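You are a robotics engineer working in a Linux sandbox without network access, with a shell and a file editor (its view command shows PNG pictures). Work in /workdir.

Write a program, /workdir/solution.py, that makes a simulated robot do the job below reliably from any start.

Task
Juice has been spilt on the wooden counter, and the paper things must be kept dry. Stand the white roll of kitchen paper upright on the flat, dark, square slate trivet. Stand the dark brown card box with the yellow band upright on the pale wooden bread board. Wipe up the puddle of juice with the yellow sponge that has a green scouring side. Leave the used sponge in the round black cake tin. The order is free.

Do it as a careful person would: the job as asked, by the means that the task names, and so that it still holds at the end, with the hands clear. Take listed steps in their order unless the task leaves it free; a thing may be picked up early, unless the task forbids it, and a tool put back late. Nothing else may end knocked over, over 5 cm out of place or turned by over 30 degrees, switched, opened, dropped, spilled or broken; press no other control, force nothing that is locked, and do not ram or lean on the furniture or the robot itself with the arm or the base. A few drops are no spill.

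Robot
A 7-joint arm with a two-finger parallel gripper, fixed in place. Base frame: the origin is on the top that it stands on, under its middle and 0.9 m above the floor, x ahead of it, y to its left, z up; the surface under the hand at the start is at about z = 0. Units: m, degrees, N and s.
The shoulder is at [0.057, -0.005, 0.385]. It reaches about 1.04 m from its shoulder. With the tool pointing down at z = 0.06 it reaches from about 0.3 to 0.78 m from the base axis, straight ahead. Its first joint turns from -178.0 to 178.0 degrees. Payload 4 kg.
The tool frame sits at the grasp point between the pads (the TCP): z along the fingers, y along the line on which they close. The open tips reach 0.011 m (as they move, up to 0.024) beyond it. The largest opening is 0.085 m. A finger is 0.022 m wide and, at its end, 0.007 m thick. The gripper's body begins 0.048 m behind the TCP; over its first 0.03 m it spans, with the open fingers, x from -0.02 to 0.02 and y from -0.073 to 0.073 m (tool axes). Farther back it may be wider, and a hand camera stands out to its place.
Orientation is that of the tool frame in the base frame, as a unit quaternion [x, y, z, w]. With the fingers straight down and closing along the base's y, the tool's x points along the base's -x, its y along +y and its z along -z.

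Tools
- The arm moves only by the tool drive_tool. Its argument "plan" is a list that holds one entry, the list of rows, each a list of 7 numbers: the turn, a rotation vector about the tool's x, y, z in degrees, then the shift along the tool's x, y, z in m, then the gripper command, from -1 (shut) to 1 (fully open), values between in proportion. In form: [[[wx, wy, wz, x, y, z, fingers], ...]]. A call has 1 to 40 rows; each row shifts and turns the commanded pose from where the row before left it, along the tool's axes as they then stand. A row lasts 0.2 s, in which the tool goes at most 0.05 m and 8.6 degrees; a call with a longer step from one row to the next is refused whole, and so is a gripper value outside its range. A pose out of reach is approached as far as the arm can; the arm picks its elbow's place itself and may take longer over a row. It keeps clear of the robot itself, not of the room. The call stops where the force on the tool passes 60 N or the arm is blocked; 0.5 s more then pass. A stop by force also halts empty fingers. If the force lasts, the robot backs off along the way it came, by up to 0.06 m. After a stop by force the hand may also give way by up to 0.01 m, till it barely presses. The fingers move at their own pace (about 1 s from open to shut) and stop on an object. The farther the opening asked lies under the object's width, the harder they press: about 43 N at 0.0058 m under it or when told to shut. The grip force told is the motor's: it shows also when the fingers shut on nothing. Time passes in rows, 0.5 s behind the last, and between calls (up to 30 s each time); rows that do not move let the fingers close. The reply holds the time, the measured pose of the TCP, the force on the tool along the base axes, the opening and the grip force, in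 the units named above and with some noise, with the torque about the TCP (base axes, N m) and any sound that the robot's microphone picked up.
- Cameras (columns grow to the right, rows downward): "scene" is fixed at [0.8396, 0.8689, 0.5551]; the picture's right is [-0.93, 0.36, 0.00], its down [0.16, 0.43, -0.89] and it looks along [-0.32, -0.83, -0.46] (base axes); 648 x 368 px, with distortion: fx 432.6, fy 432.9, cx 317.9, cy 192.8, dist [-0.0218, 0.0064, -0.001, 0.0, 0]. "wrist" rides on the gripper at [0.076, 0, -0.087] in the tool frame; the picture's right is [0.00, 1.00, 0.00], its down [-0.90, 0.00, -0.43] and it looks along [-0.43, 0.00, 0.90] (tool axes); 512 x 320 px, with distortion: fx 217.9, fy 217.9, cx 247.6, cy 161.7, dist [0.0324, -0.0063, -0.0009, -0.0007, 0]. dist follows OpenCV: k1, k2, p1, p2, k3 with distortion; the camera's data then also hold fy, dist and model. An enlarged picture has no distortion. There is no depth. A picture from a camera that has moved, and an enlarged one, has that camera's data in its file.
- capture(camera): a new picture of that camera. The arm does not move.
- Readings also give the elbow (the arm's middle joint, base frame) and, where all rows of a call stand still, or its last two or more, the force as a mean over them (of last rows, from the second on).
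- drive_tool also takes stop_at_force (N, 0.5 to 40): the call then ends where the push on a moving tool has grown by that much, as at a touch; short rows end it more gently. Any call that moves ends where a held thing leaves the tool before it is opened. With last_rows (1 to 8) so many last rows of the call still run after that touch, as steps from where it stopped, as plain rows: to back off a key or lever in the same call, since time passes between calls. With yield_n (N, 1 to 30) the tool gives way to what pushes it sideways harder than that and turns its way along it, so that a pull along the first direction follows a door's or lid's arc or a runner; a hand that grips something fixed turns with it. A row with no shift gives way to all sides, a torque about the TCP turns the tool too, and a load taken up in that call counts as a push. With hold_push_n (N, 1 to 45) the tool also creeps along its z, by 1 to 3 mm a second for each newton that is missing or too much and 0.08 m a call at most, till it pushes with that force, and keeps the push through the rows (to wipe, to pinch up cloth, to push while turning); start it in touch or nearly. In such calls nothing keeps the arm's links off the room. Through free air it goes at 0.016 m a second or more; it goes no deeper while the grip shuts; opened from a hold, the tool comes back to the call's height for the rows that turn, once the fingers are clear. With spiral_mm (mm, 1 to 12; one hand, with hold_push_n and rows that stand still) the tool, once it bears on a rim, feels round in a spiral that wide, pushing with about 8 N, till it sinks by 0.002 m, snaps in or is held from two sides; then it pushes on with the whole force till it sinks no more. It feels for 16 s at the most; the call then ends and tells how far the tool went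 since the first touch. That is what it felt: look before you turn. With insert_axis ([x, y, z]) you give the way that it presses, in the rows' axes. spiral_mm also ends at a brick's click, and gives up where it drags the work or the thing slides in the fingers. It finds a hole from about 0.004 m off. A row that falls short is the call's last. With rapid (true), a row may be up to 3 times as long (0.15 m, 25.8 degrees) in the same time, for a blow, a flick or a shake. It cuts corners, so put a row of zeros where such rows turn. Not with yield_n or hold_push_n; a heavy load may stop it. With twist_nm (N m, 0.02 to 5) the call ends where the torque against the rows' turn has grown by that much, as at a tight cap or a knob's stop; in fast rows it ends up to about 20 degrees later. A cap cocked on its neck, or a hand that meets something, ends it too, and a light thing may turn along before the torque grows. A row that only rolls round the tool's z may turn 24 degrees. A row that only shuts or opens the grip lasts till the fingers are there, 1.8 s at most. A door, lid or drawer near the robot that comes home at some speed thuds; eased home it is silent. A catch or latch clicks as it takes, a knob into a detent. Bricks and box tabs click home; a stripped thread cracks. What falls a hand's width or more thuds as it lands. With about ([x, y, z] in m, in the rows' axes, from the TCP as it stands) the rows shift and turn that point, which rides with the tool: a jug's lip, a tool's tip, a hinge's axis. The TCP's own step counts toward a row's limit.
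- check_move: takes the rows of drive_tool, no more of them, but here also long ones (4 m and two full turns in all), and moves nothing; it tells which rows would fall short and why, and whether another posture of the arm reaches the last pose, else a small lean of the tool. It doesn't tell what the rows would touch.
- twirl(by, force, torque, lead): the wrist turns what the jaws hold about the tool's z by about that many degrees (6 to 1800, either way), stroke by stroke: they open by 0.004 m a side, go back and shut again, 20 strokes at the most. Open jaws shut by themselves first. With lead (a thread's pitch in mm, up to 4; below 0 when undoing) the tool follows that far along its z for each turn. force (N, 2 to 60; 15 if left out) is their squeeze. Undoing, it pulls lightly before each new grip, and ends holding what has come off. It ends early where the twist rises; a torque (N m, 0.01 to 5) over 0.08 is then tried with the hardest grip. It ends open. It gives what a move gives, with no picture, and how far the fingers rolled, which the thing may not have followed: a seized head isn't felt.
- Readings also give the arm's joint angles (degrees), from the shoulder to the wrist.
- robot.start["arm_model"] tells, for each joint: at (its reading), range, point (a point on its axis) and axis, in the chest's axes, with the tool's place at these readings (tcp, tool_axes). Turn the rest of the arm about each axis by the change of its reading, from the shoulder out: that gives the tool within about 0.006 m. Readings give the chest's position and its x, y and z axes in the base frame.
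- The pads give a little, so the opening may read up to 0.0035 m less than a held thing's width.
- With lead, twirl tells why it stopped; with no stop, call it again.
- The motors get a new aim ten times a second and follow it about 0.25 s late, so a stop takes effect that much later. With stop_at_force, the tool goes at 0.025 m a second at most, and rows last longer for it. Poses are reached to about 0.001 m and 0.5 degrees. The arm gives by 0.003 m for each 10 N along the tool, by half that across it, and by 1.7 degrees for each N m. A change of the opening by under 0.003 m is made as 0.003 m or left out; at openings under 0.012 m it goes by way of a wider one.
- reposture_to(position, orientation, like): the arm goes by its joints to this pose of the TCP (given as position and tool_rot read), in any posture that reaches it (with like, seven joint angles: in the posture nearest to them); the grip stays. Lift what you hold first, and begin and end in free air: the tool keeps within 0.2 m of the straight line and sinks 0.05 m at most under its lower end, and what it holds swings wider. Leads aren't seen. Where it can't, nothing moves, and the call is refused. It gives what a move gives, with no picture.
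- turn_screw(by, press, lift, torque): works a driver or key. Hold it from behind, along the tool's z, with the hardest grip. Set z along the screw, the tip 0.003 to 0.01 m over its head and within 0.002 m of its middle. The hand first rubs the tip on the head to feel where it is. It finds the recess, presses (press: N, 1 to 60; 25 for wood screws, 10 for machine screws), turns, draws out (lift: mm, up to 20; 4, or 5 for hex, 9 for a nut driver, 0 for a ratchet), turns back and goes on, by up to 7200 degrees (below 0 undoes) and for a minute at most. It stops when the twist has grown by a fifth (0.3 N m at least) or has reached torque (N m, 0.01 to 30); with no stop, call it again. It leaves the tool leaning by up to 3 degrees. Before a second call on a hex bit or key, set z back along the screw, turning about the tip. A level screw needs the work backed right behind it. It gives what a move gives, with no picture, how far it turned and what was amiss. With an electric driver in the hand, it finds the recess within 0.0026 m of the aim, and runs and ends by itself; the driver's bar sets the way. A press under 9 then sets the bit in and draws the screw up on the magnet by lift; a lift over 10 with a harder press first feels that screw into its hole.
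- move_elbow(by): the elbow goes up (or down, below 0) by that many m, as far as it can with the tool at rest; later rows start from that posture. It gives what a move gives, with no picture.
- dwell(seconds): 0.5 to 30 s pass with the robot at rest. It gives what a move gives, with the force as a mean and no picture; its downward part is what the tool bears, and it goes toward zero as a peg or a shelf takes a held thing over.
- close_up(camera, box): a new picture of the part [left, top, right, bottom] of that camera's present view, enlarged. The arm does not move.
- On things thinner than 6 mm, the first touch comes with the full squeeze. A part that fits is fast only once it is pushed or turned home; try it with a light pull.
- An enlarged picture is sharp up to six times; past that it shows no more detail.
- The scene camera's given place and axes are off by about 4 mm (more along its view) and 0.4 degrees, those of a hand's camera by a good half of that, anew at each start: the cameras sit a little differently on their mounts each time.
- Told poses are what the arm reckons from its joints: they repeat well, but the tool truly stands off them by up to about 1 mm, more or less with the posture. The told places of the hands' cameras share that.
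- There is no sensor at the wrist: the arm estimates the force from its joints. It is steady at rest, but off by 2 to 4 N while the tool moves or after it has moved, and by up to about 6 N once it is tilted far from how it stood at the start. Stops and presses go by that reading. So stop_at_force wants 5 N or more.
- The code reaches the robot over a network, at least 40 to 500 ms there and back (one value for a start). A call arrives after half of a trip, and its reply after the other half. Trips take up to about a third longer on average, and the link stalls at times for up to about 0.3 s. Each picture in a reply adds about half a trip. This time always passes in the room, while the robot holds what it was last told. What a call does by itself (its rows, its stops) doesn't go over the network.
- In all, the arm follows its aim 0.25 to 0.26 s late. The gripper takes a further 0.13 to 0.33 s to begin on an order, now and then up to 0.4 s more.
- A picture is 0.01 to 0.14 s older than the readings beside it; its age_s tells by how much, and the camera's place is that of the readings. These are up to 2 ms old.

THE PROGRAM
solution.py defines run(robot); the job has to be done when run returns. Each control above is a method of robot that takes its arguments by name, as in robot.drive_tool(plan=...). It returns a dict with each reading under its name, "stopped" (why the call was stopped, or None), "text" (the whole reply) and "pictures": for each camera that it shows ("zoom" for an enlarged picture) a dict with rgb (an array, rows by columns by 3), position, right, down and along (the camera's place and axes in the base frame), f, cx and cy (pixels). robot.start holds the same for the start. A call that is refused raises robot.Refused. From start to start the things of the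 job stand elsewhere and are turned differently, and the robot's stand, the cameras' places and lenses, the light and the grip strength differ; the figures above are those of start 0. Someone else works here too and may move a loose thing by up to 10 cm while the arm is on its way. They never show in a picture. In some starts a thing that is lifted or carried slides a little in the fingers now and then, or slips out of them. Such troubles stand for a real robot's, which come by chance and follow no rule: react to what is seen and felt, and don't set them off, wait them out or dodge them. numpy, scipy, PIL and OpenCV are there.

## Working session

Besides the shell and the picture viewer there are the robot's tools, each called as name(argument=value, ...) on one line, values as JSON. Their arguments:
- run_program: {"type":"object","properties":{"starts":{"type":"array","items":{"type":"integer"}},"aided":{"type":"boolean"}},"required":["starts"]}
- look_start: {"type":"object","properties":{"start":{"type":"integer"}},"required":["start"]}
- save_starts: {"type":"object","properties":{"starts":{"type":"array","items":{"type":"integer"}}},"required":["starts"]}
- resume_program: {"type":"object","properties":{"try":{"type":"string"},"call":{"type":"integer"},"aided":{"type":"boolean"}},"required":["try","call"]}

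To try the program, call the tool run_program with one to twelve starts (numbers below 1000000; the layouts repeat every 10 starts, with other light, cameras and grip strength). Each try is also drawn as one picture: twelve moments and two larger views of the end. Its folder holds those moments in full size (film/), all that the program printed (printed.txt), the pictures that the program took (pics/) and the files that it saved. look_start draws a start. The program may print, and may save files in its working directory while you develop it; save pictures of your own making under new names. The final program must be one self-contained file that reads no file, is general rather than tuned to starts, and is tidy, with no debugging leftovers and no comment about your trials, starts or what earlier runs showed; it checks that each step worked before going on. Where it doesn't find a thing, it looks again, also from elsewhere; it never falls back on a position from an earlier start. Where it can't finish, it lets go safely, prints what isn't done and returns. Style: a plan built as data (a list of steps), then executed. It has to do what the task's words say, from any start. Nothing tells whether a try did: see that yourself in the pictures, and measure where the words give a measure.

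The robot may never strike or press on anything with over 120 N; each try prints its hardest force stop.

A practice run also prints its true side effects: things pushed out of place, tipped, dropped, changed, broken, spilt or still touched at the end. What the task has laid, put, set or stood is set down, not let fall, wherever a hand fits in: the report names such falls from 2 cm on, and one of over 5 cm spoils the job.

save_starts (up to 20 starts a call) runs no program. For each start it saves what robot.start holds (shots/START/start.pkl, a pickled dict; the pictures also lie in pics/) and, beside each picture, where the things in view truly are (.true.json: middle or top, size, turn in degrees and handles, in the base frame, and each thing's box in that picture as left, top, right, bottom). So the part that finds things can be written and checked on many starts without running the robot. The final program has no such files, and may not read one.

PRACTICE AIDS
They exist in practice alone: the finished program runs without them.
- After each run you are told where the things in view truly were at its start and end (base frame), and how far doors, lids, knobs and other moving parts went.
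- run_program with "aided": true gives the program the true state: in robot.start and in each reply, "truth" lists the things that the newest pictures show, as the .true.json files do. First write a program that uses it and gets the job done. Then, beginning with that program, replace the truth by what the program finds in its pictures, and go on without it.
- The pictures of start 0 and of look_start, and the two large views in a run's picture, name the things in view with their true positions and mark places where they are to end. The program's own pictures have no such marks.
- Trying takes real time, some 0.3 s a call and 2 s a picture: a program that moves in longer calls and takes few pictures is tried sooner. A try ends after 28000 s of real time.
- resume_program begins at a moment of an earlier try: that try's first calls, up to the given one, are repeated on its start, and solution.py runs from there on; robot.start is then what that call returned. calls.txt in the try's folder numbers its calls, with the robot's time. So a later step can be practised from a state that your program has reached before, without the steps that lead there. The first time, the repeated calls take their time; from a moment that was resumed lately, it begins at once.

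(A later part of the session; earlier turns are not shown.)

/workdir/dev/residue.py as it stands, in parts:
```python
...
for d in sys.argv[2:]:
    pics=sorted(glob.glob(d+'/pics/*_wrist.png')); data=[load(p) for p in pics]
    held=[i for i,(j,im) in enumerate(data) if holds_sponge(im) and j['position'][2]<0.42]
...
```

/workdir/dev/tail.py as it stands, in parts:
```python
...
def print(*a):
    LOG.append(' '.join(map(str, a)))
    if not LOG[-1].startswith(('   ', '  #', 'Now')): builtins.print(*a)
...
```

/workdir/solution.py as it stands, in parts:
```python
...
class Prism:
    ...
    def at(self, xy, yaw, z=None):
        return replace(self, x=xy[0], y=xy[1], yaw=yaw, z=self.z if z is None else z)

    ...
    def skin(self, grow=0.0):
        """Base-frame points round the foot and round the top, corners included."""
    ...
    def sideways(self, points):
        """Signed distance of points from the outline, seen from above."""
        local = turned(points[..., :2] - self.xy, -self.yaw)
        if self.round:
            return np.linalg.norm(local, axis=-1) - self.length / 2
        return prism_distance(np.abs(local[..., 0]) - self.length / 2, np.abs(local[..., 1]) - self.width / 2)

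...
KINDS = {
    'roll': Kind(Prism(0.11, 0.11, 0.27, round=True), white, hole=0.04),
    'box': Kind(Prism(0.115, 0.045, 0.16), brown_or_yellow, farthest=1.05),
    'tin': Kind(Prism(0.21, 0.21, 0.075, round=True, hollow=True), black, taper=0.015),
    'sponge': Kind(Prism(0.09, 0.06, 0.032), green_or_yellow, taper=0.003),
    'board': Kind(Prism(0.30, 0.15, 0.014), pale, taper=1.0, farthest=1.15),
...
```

View /tmp/res_d.png

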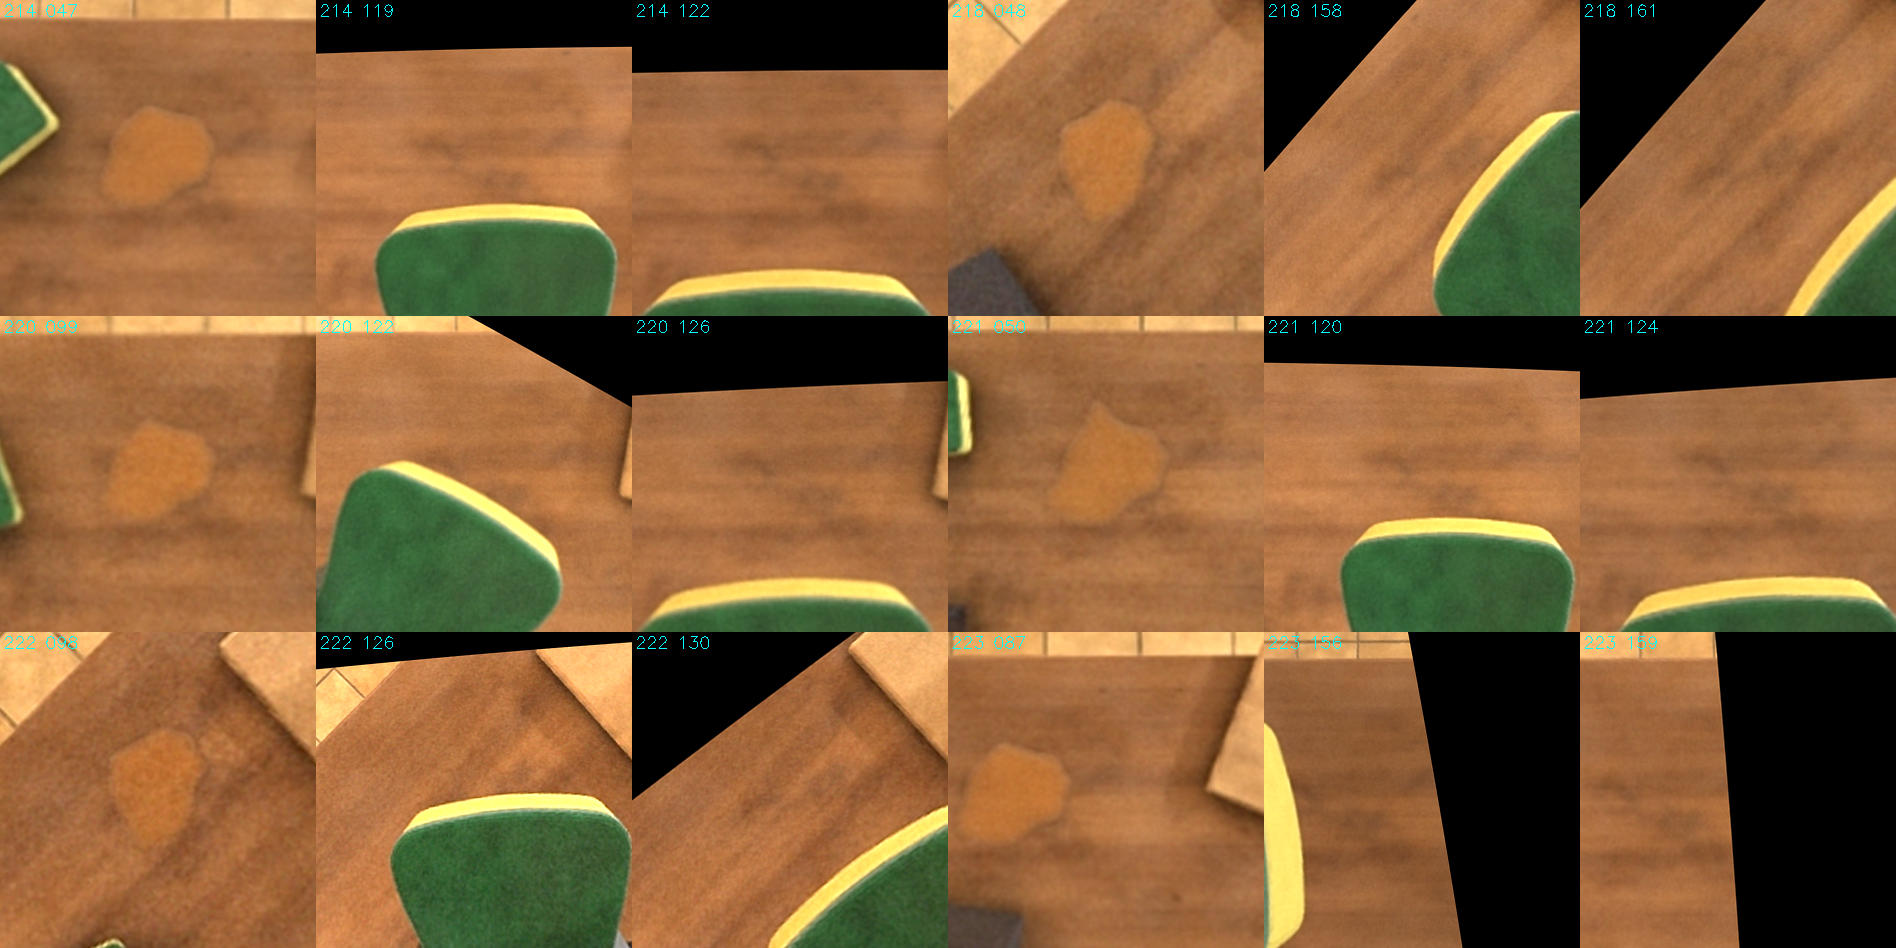

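View /tmp/res_e.png

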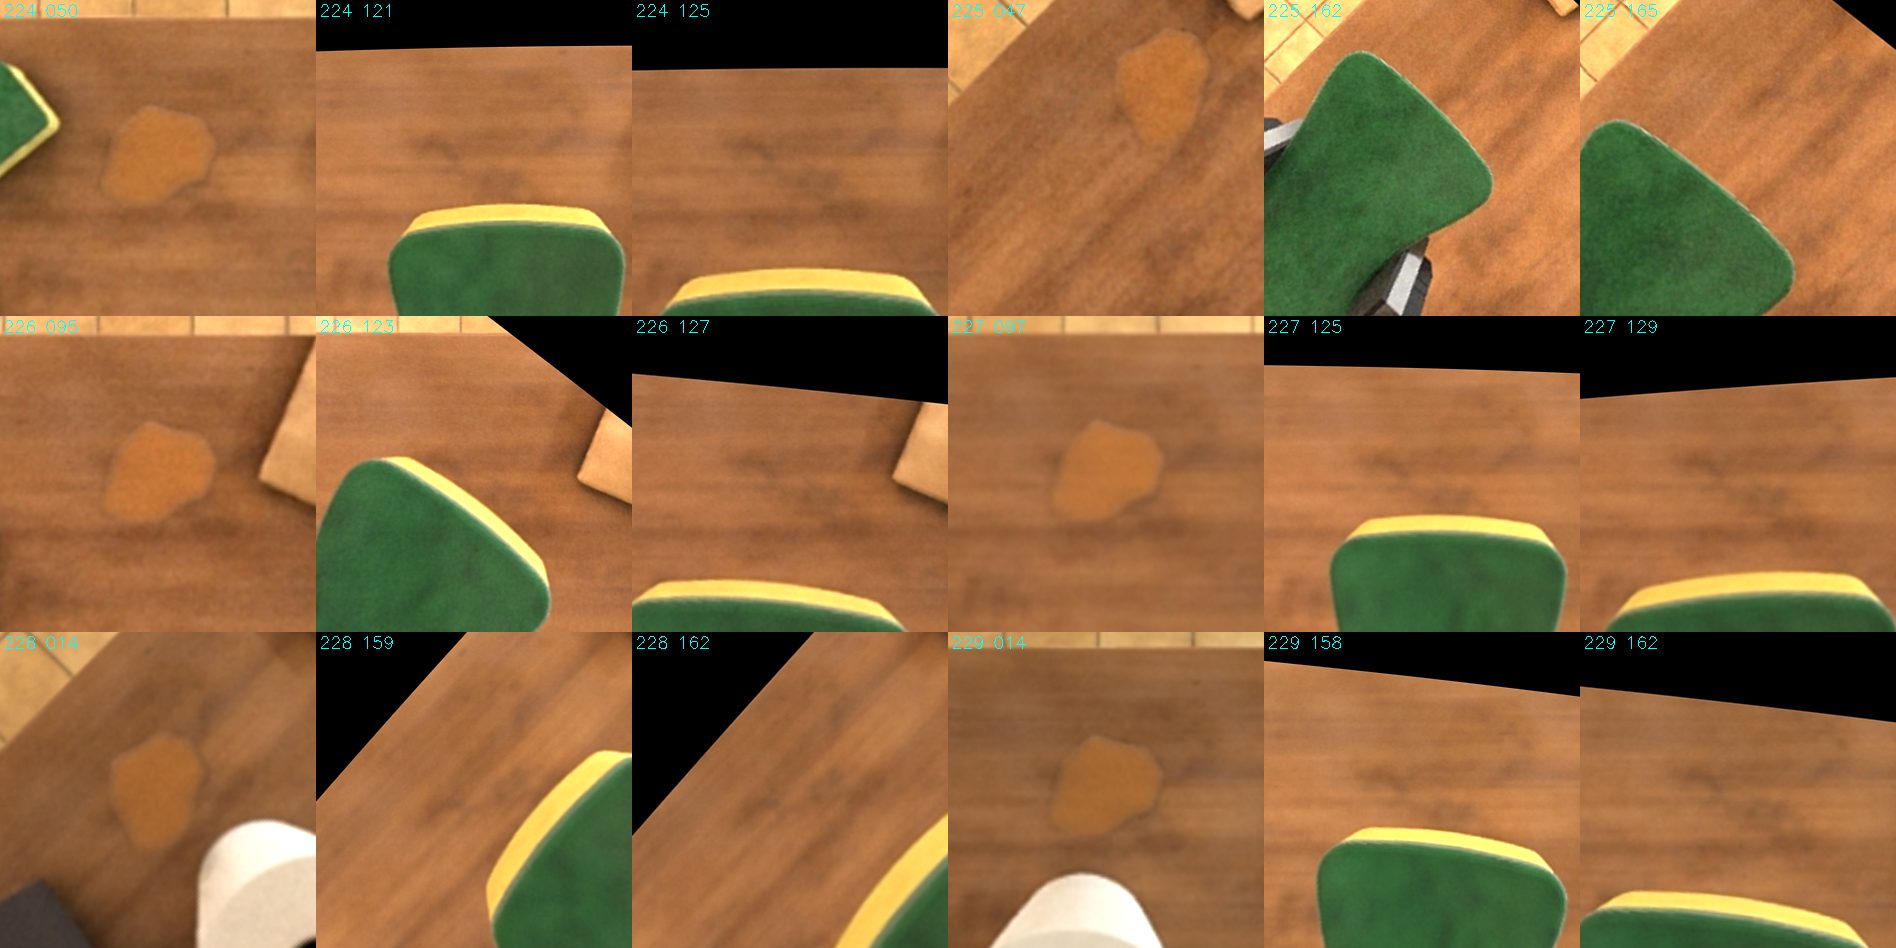

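```bash
cd /workdir && python - <<'EOF'
import glob, os, numpy as np, cv2
from PIL import Image
def tile(p,s):
    im=np.array(Image.open(p).convert('RGB')); im=cv2.resize(im,(272,170),interpolation=cv2.INTER_AREA)
    im=(255*(im/255.)**0.8).astype(np.uint8)
    cv2.putText(im,f'{s} '+os.path.basename(p)[:3],(3,14),0,0.45,(0,255,255),1); return im
ims=[]
for d in sorted(glob.glob('runs/032_start*')):
    pics=sorted(glob.glob(d+'/pics/*_wrist.png'))
    ims+=[tile(p,d[-3:]) for p in (pics[-4],pics[-2],pics[-1])]
Image.fromarray(np.vstack([np.hstack(ims[i:i+6]) for i in range(0,len(ims),6)])).save('/tmp/end_e.png')
ims=[tile(p,225) for p in sorted(glob.glob('runs/032_start225/pics/*_wrist.png')) if int(os.path.basename(p)[:3])>=140]
while len(ims)%6: ims.append(np.zeros_like(ims[0]))
Image.fromarray(np.vstack([np.hstack(ims[i:i+6]) for i in range(0,len(ims),6)])).save('/tmp/s225.png')
import solution as S
T={214:((.569,-.169),(.57,-.17,180),(.859,.133,-6),(.862,.135,-27)),
218:((.558,.32),(.559,.318,-135),(.526,.797,-120),(.528,.797,-139)),
220:((.518,-.166),(.52,-.17,180),(.773,.168,-167),(.776,.165,169)),
221:((.624,-.269),(.62,-.27,180),(.891,.063,5),(.951,.072,-179)),
222:((.696,.32),(.7,.318,-135),(.674,.679,-132),(.676,.675,-138)),
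223:((.56,-.28),(.559,-.284,-172),(.921,.059,4),(.922,.056,-21)),
224:((.575,-.171),(.57,-.17,180),(.868,.136,-5),(.862,.135,-27)),
225:((.704,.315),(.711,.32,144),(.599,.718,-127),(.606,.722,-142)),
226:((.638,-.215),(.642,-.218,93),(.84,.094,173),(.846,.094,157)),
227:((.717,-.267),(.72,-.27,180),(.976,.067,4),(1.037,.061,-12)),
228:((.558,.323),(.559,.318,-135),(.528,.798,-120),(.528,.797,-139)),
229:((.671,-.217),(.67,-.22,180),(.964,.109,7),(.97,.104,180))}
K=lambda n,p:S.KINDS[n].shape.at(p[:2],p[2] if len(p)>2 else 0)
for s,(r,t,b,d) in T.items():
    print(s,'roll inside trivet by %.0f mm'%(-1000*K('trivet',t).sideways(K('roll',r).skin()).max()),'box inside board by %.0f mm'%(-1000*K('board',d).sideways(K('box',b).skin()).max()))
EOF
md5sum solution.py runs/032_start229/solution.py; grep -n "#" solution.py | cut -c1-150
```

```text
214 roll inside trivet by 29 mm box inside board by 30 mm
218 roll inside trivet by 29 mm box inside board by 34 mm
220 roll inside trivet by 26 mm box inside board by 29 mm
221 roll inside trivet by 26 mm box inside board by 31 mm
222 roll inside trivet by 26 mm box inside board by 42 mm
223 roll inside trivet by 27 mm box inside board by 28 mm
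224 roll inside trivet by 25 mm box inside board by 29 mm
225 roll inside trivet by 22 mm box inside board by 37 mm
226 roll inside trivet by 26 mm box inside board by 35 mm
227 roll inside trivet by 27 mm box inside board by 28 mm
228 roll inside trivet by 26 mm box inside board by 34 mm
229 roll inside trivet by 27 mm box inside board by 41 mm
57e61ce43057fd467d3ee2b456d2b4b3  solution.py
57e61ce43057fd467d3ee2b456d2b4b3  runs/032_start229/solution.py
42:# ---------------------------------------------------------------- geometry
206:# ---------------------------------------------------------------- the robot
394:# ---------------------------------------------------------------- seeing
447:# Tints: how much a colour, taken relative to that of the counter's wood, is like that of a thing.
530:    taper: float = 0.0      # how far its foot lies inside its top; a large one where only the top has the tint
531:    hole: float = 0.0       # the width of a round hole in its top
532:    farthest: float = 0.85  # how far from the arm's axis it is looked for
544:WATCHED = ('board',)  # the load hides these from the hand camera, so the room's camera keeps up with them
758:# ---------------------------------------------------------------- planning
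778:    opening: float          # of the fingers as they come and go
779:    squeeze: float          # the opening that is asked for to hold it
780:    widths: tuple           # the least and the greatest opening that it shows when held
781:    standoff: float         # the rise that frees the fingers
782:    sink: float = 0.0       # how far the fingers sink as they open, so that it cannot cling to one of them
784:    deep: bool = False      # held so deep that it could slide onto the counter and still be in the fingers
788:    # The roll is too wide for the jaws, so one finger goes into its core. Tilted grips lengthen the arm's reach.
794:    # The sponge is held high up, so that the fingertips stay off the counter as it wipes.
1065:# ---------------------------------------------------------------- doing
1067:# Views of the counter, as (along it, out from the wall, height, turn from facing the room, tilt).
1068:# The second round is for what the first one misses.
1073:# Points of the tool frame that the hand camera sees past a load.
```

View /tmp/end_e.png

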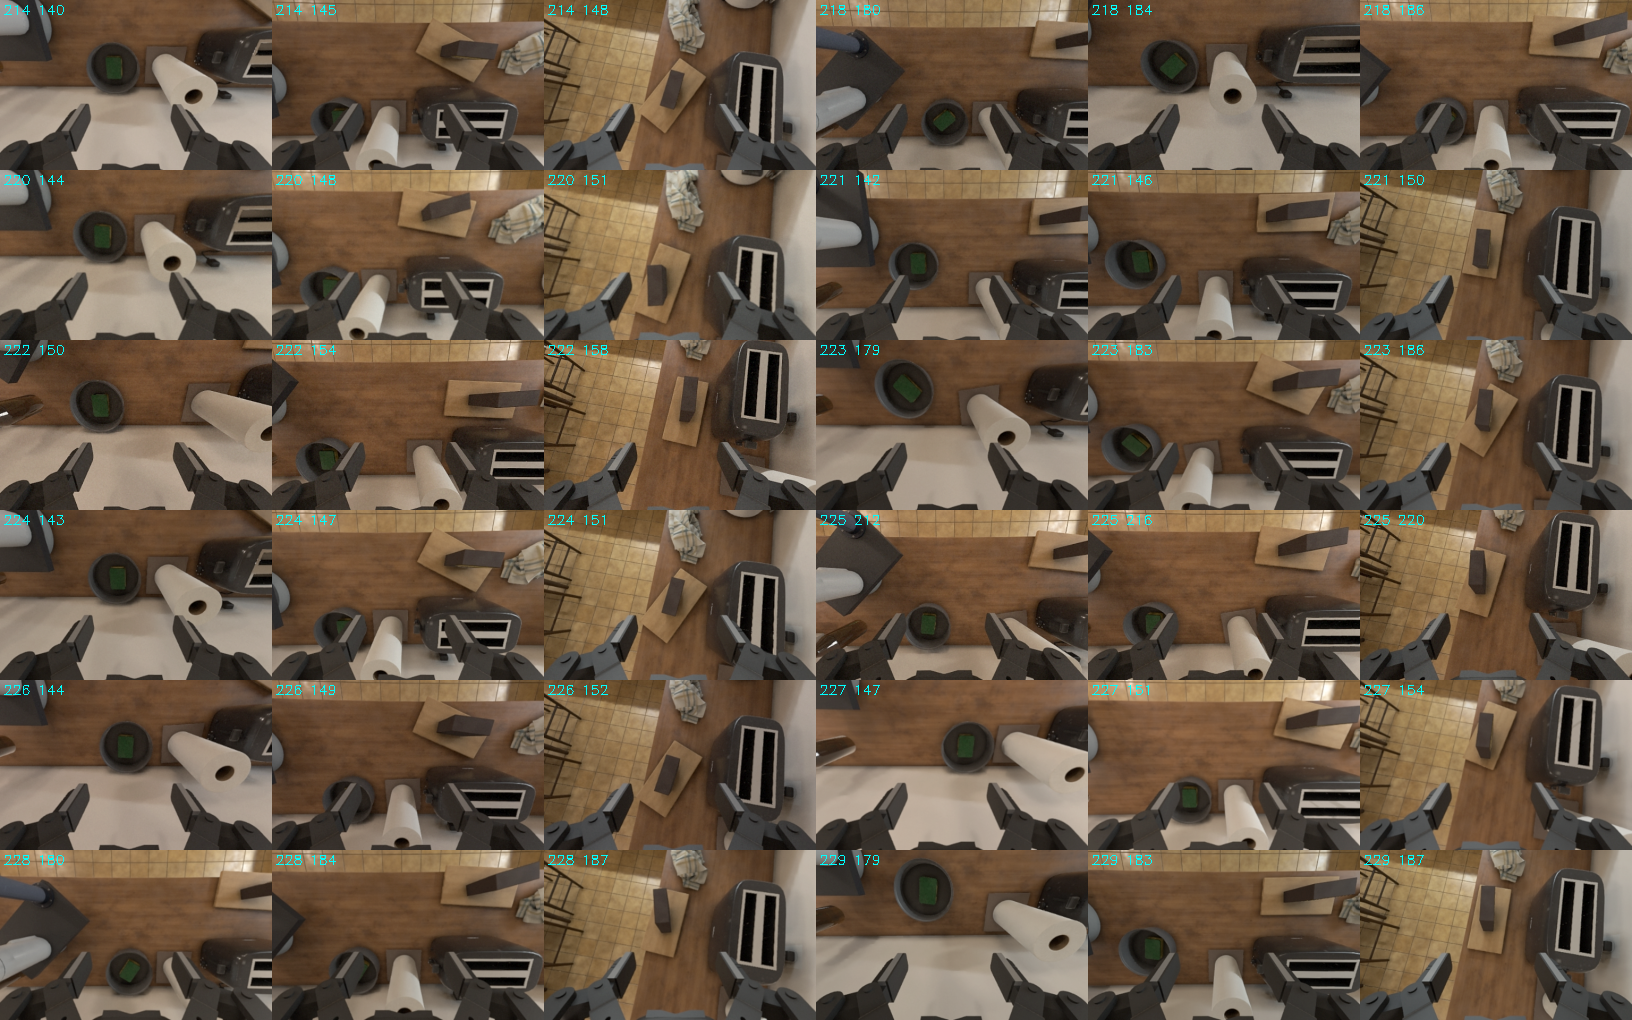

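View /tmp/s225.png

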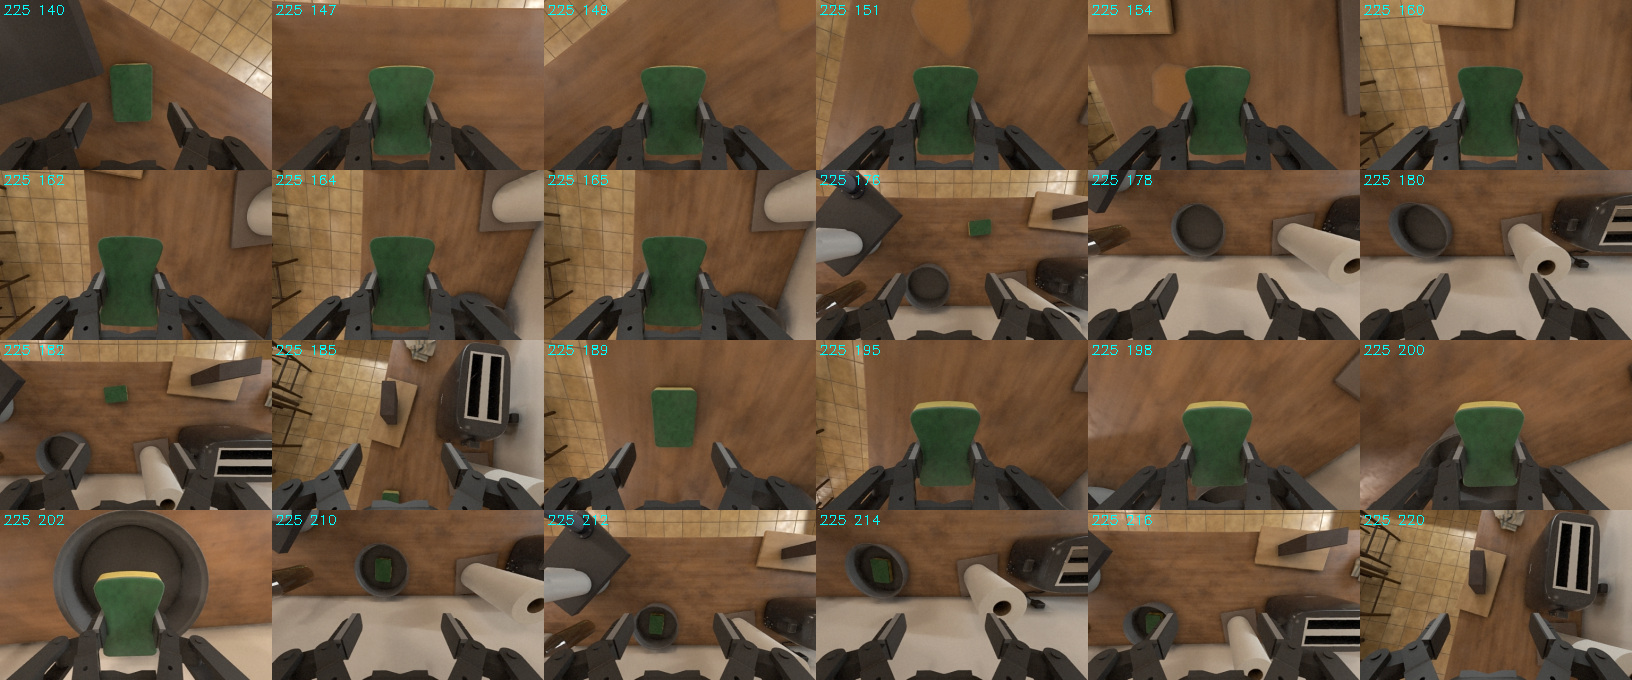

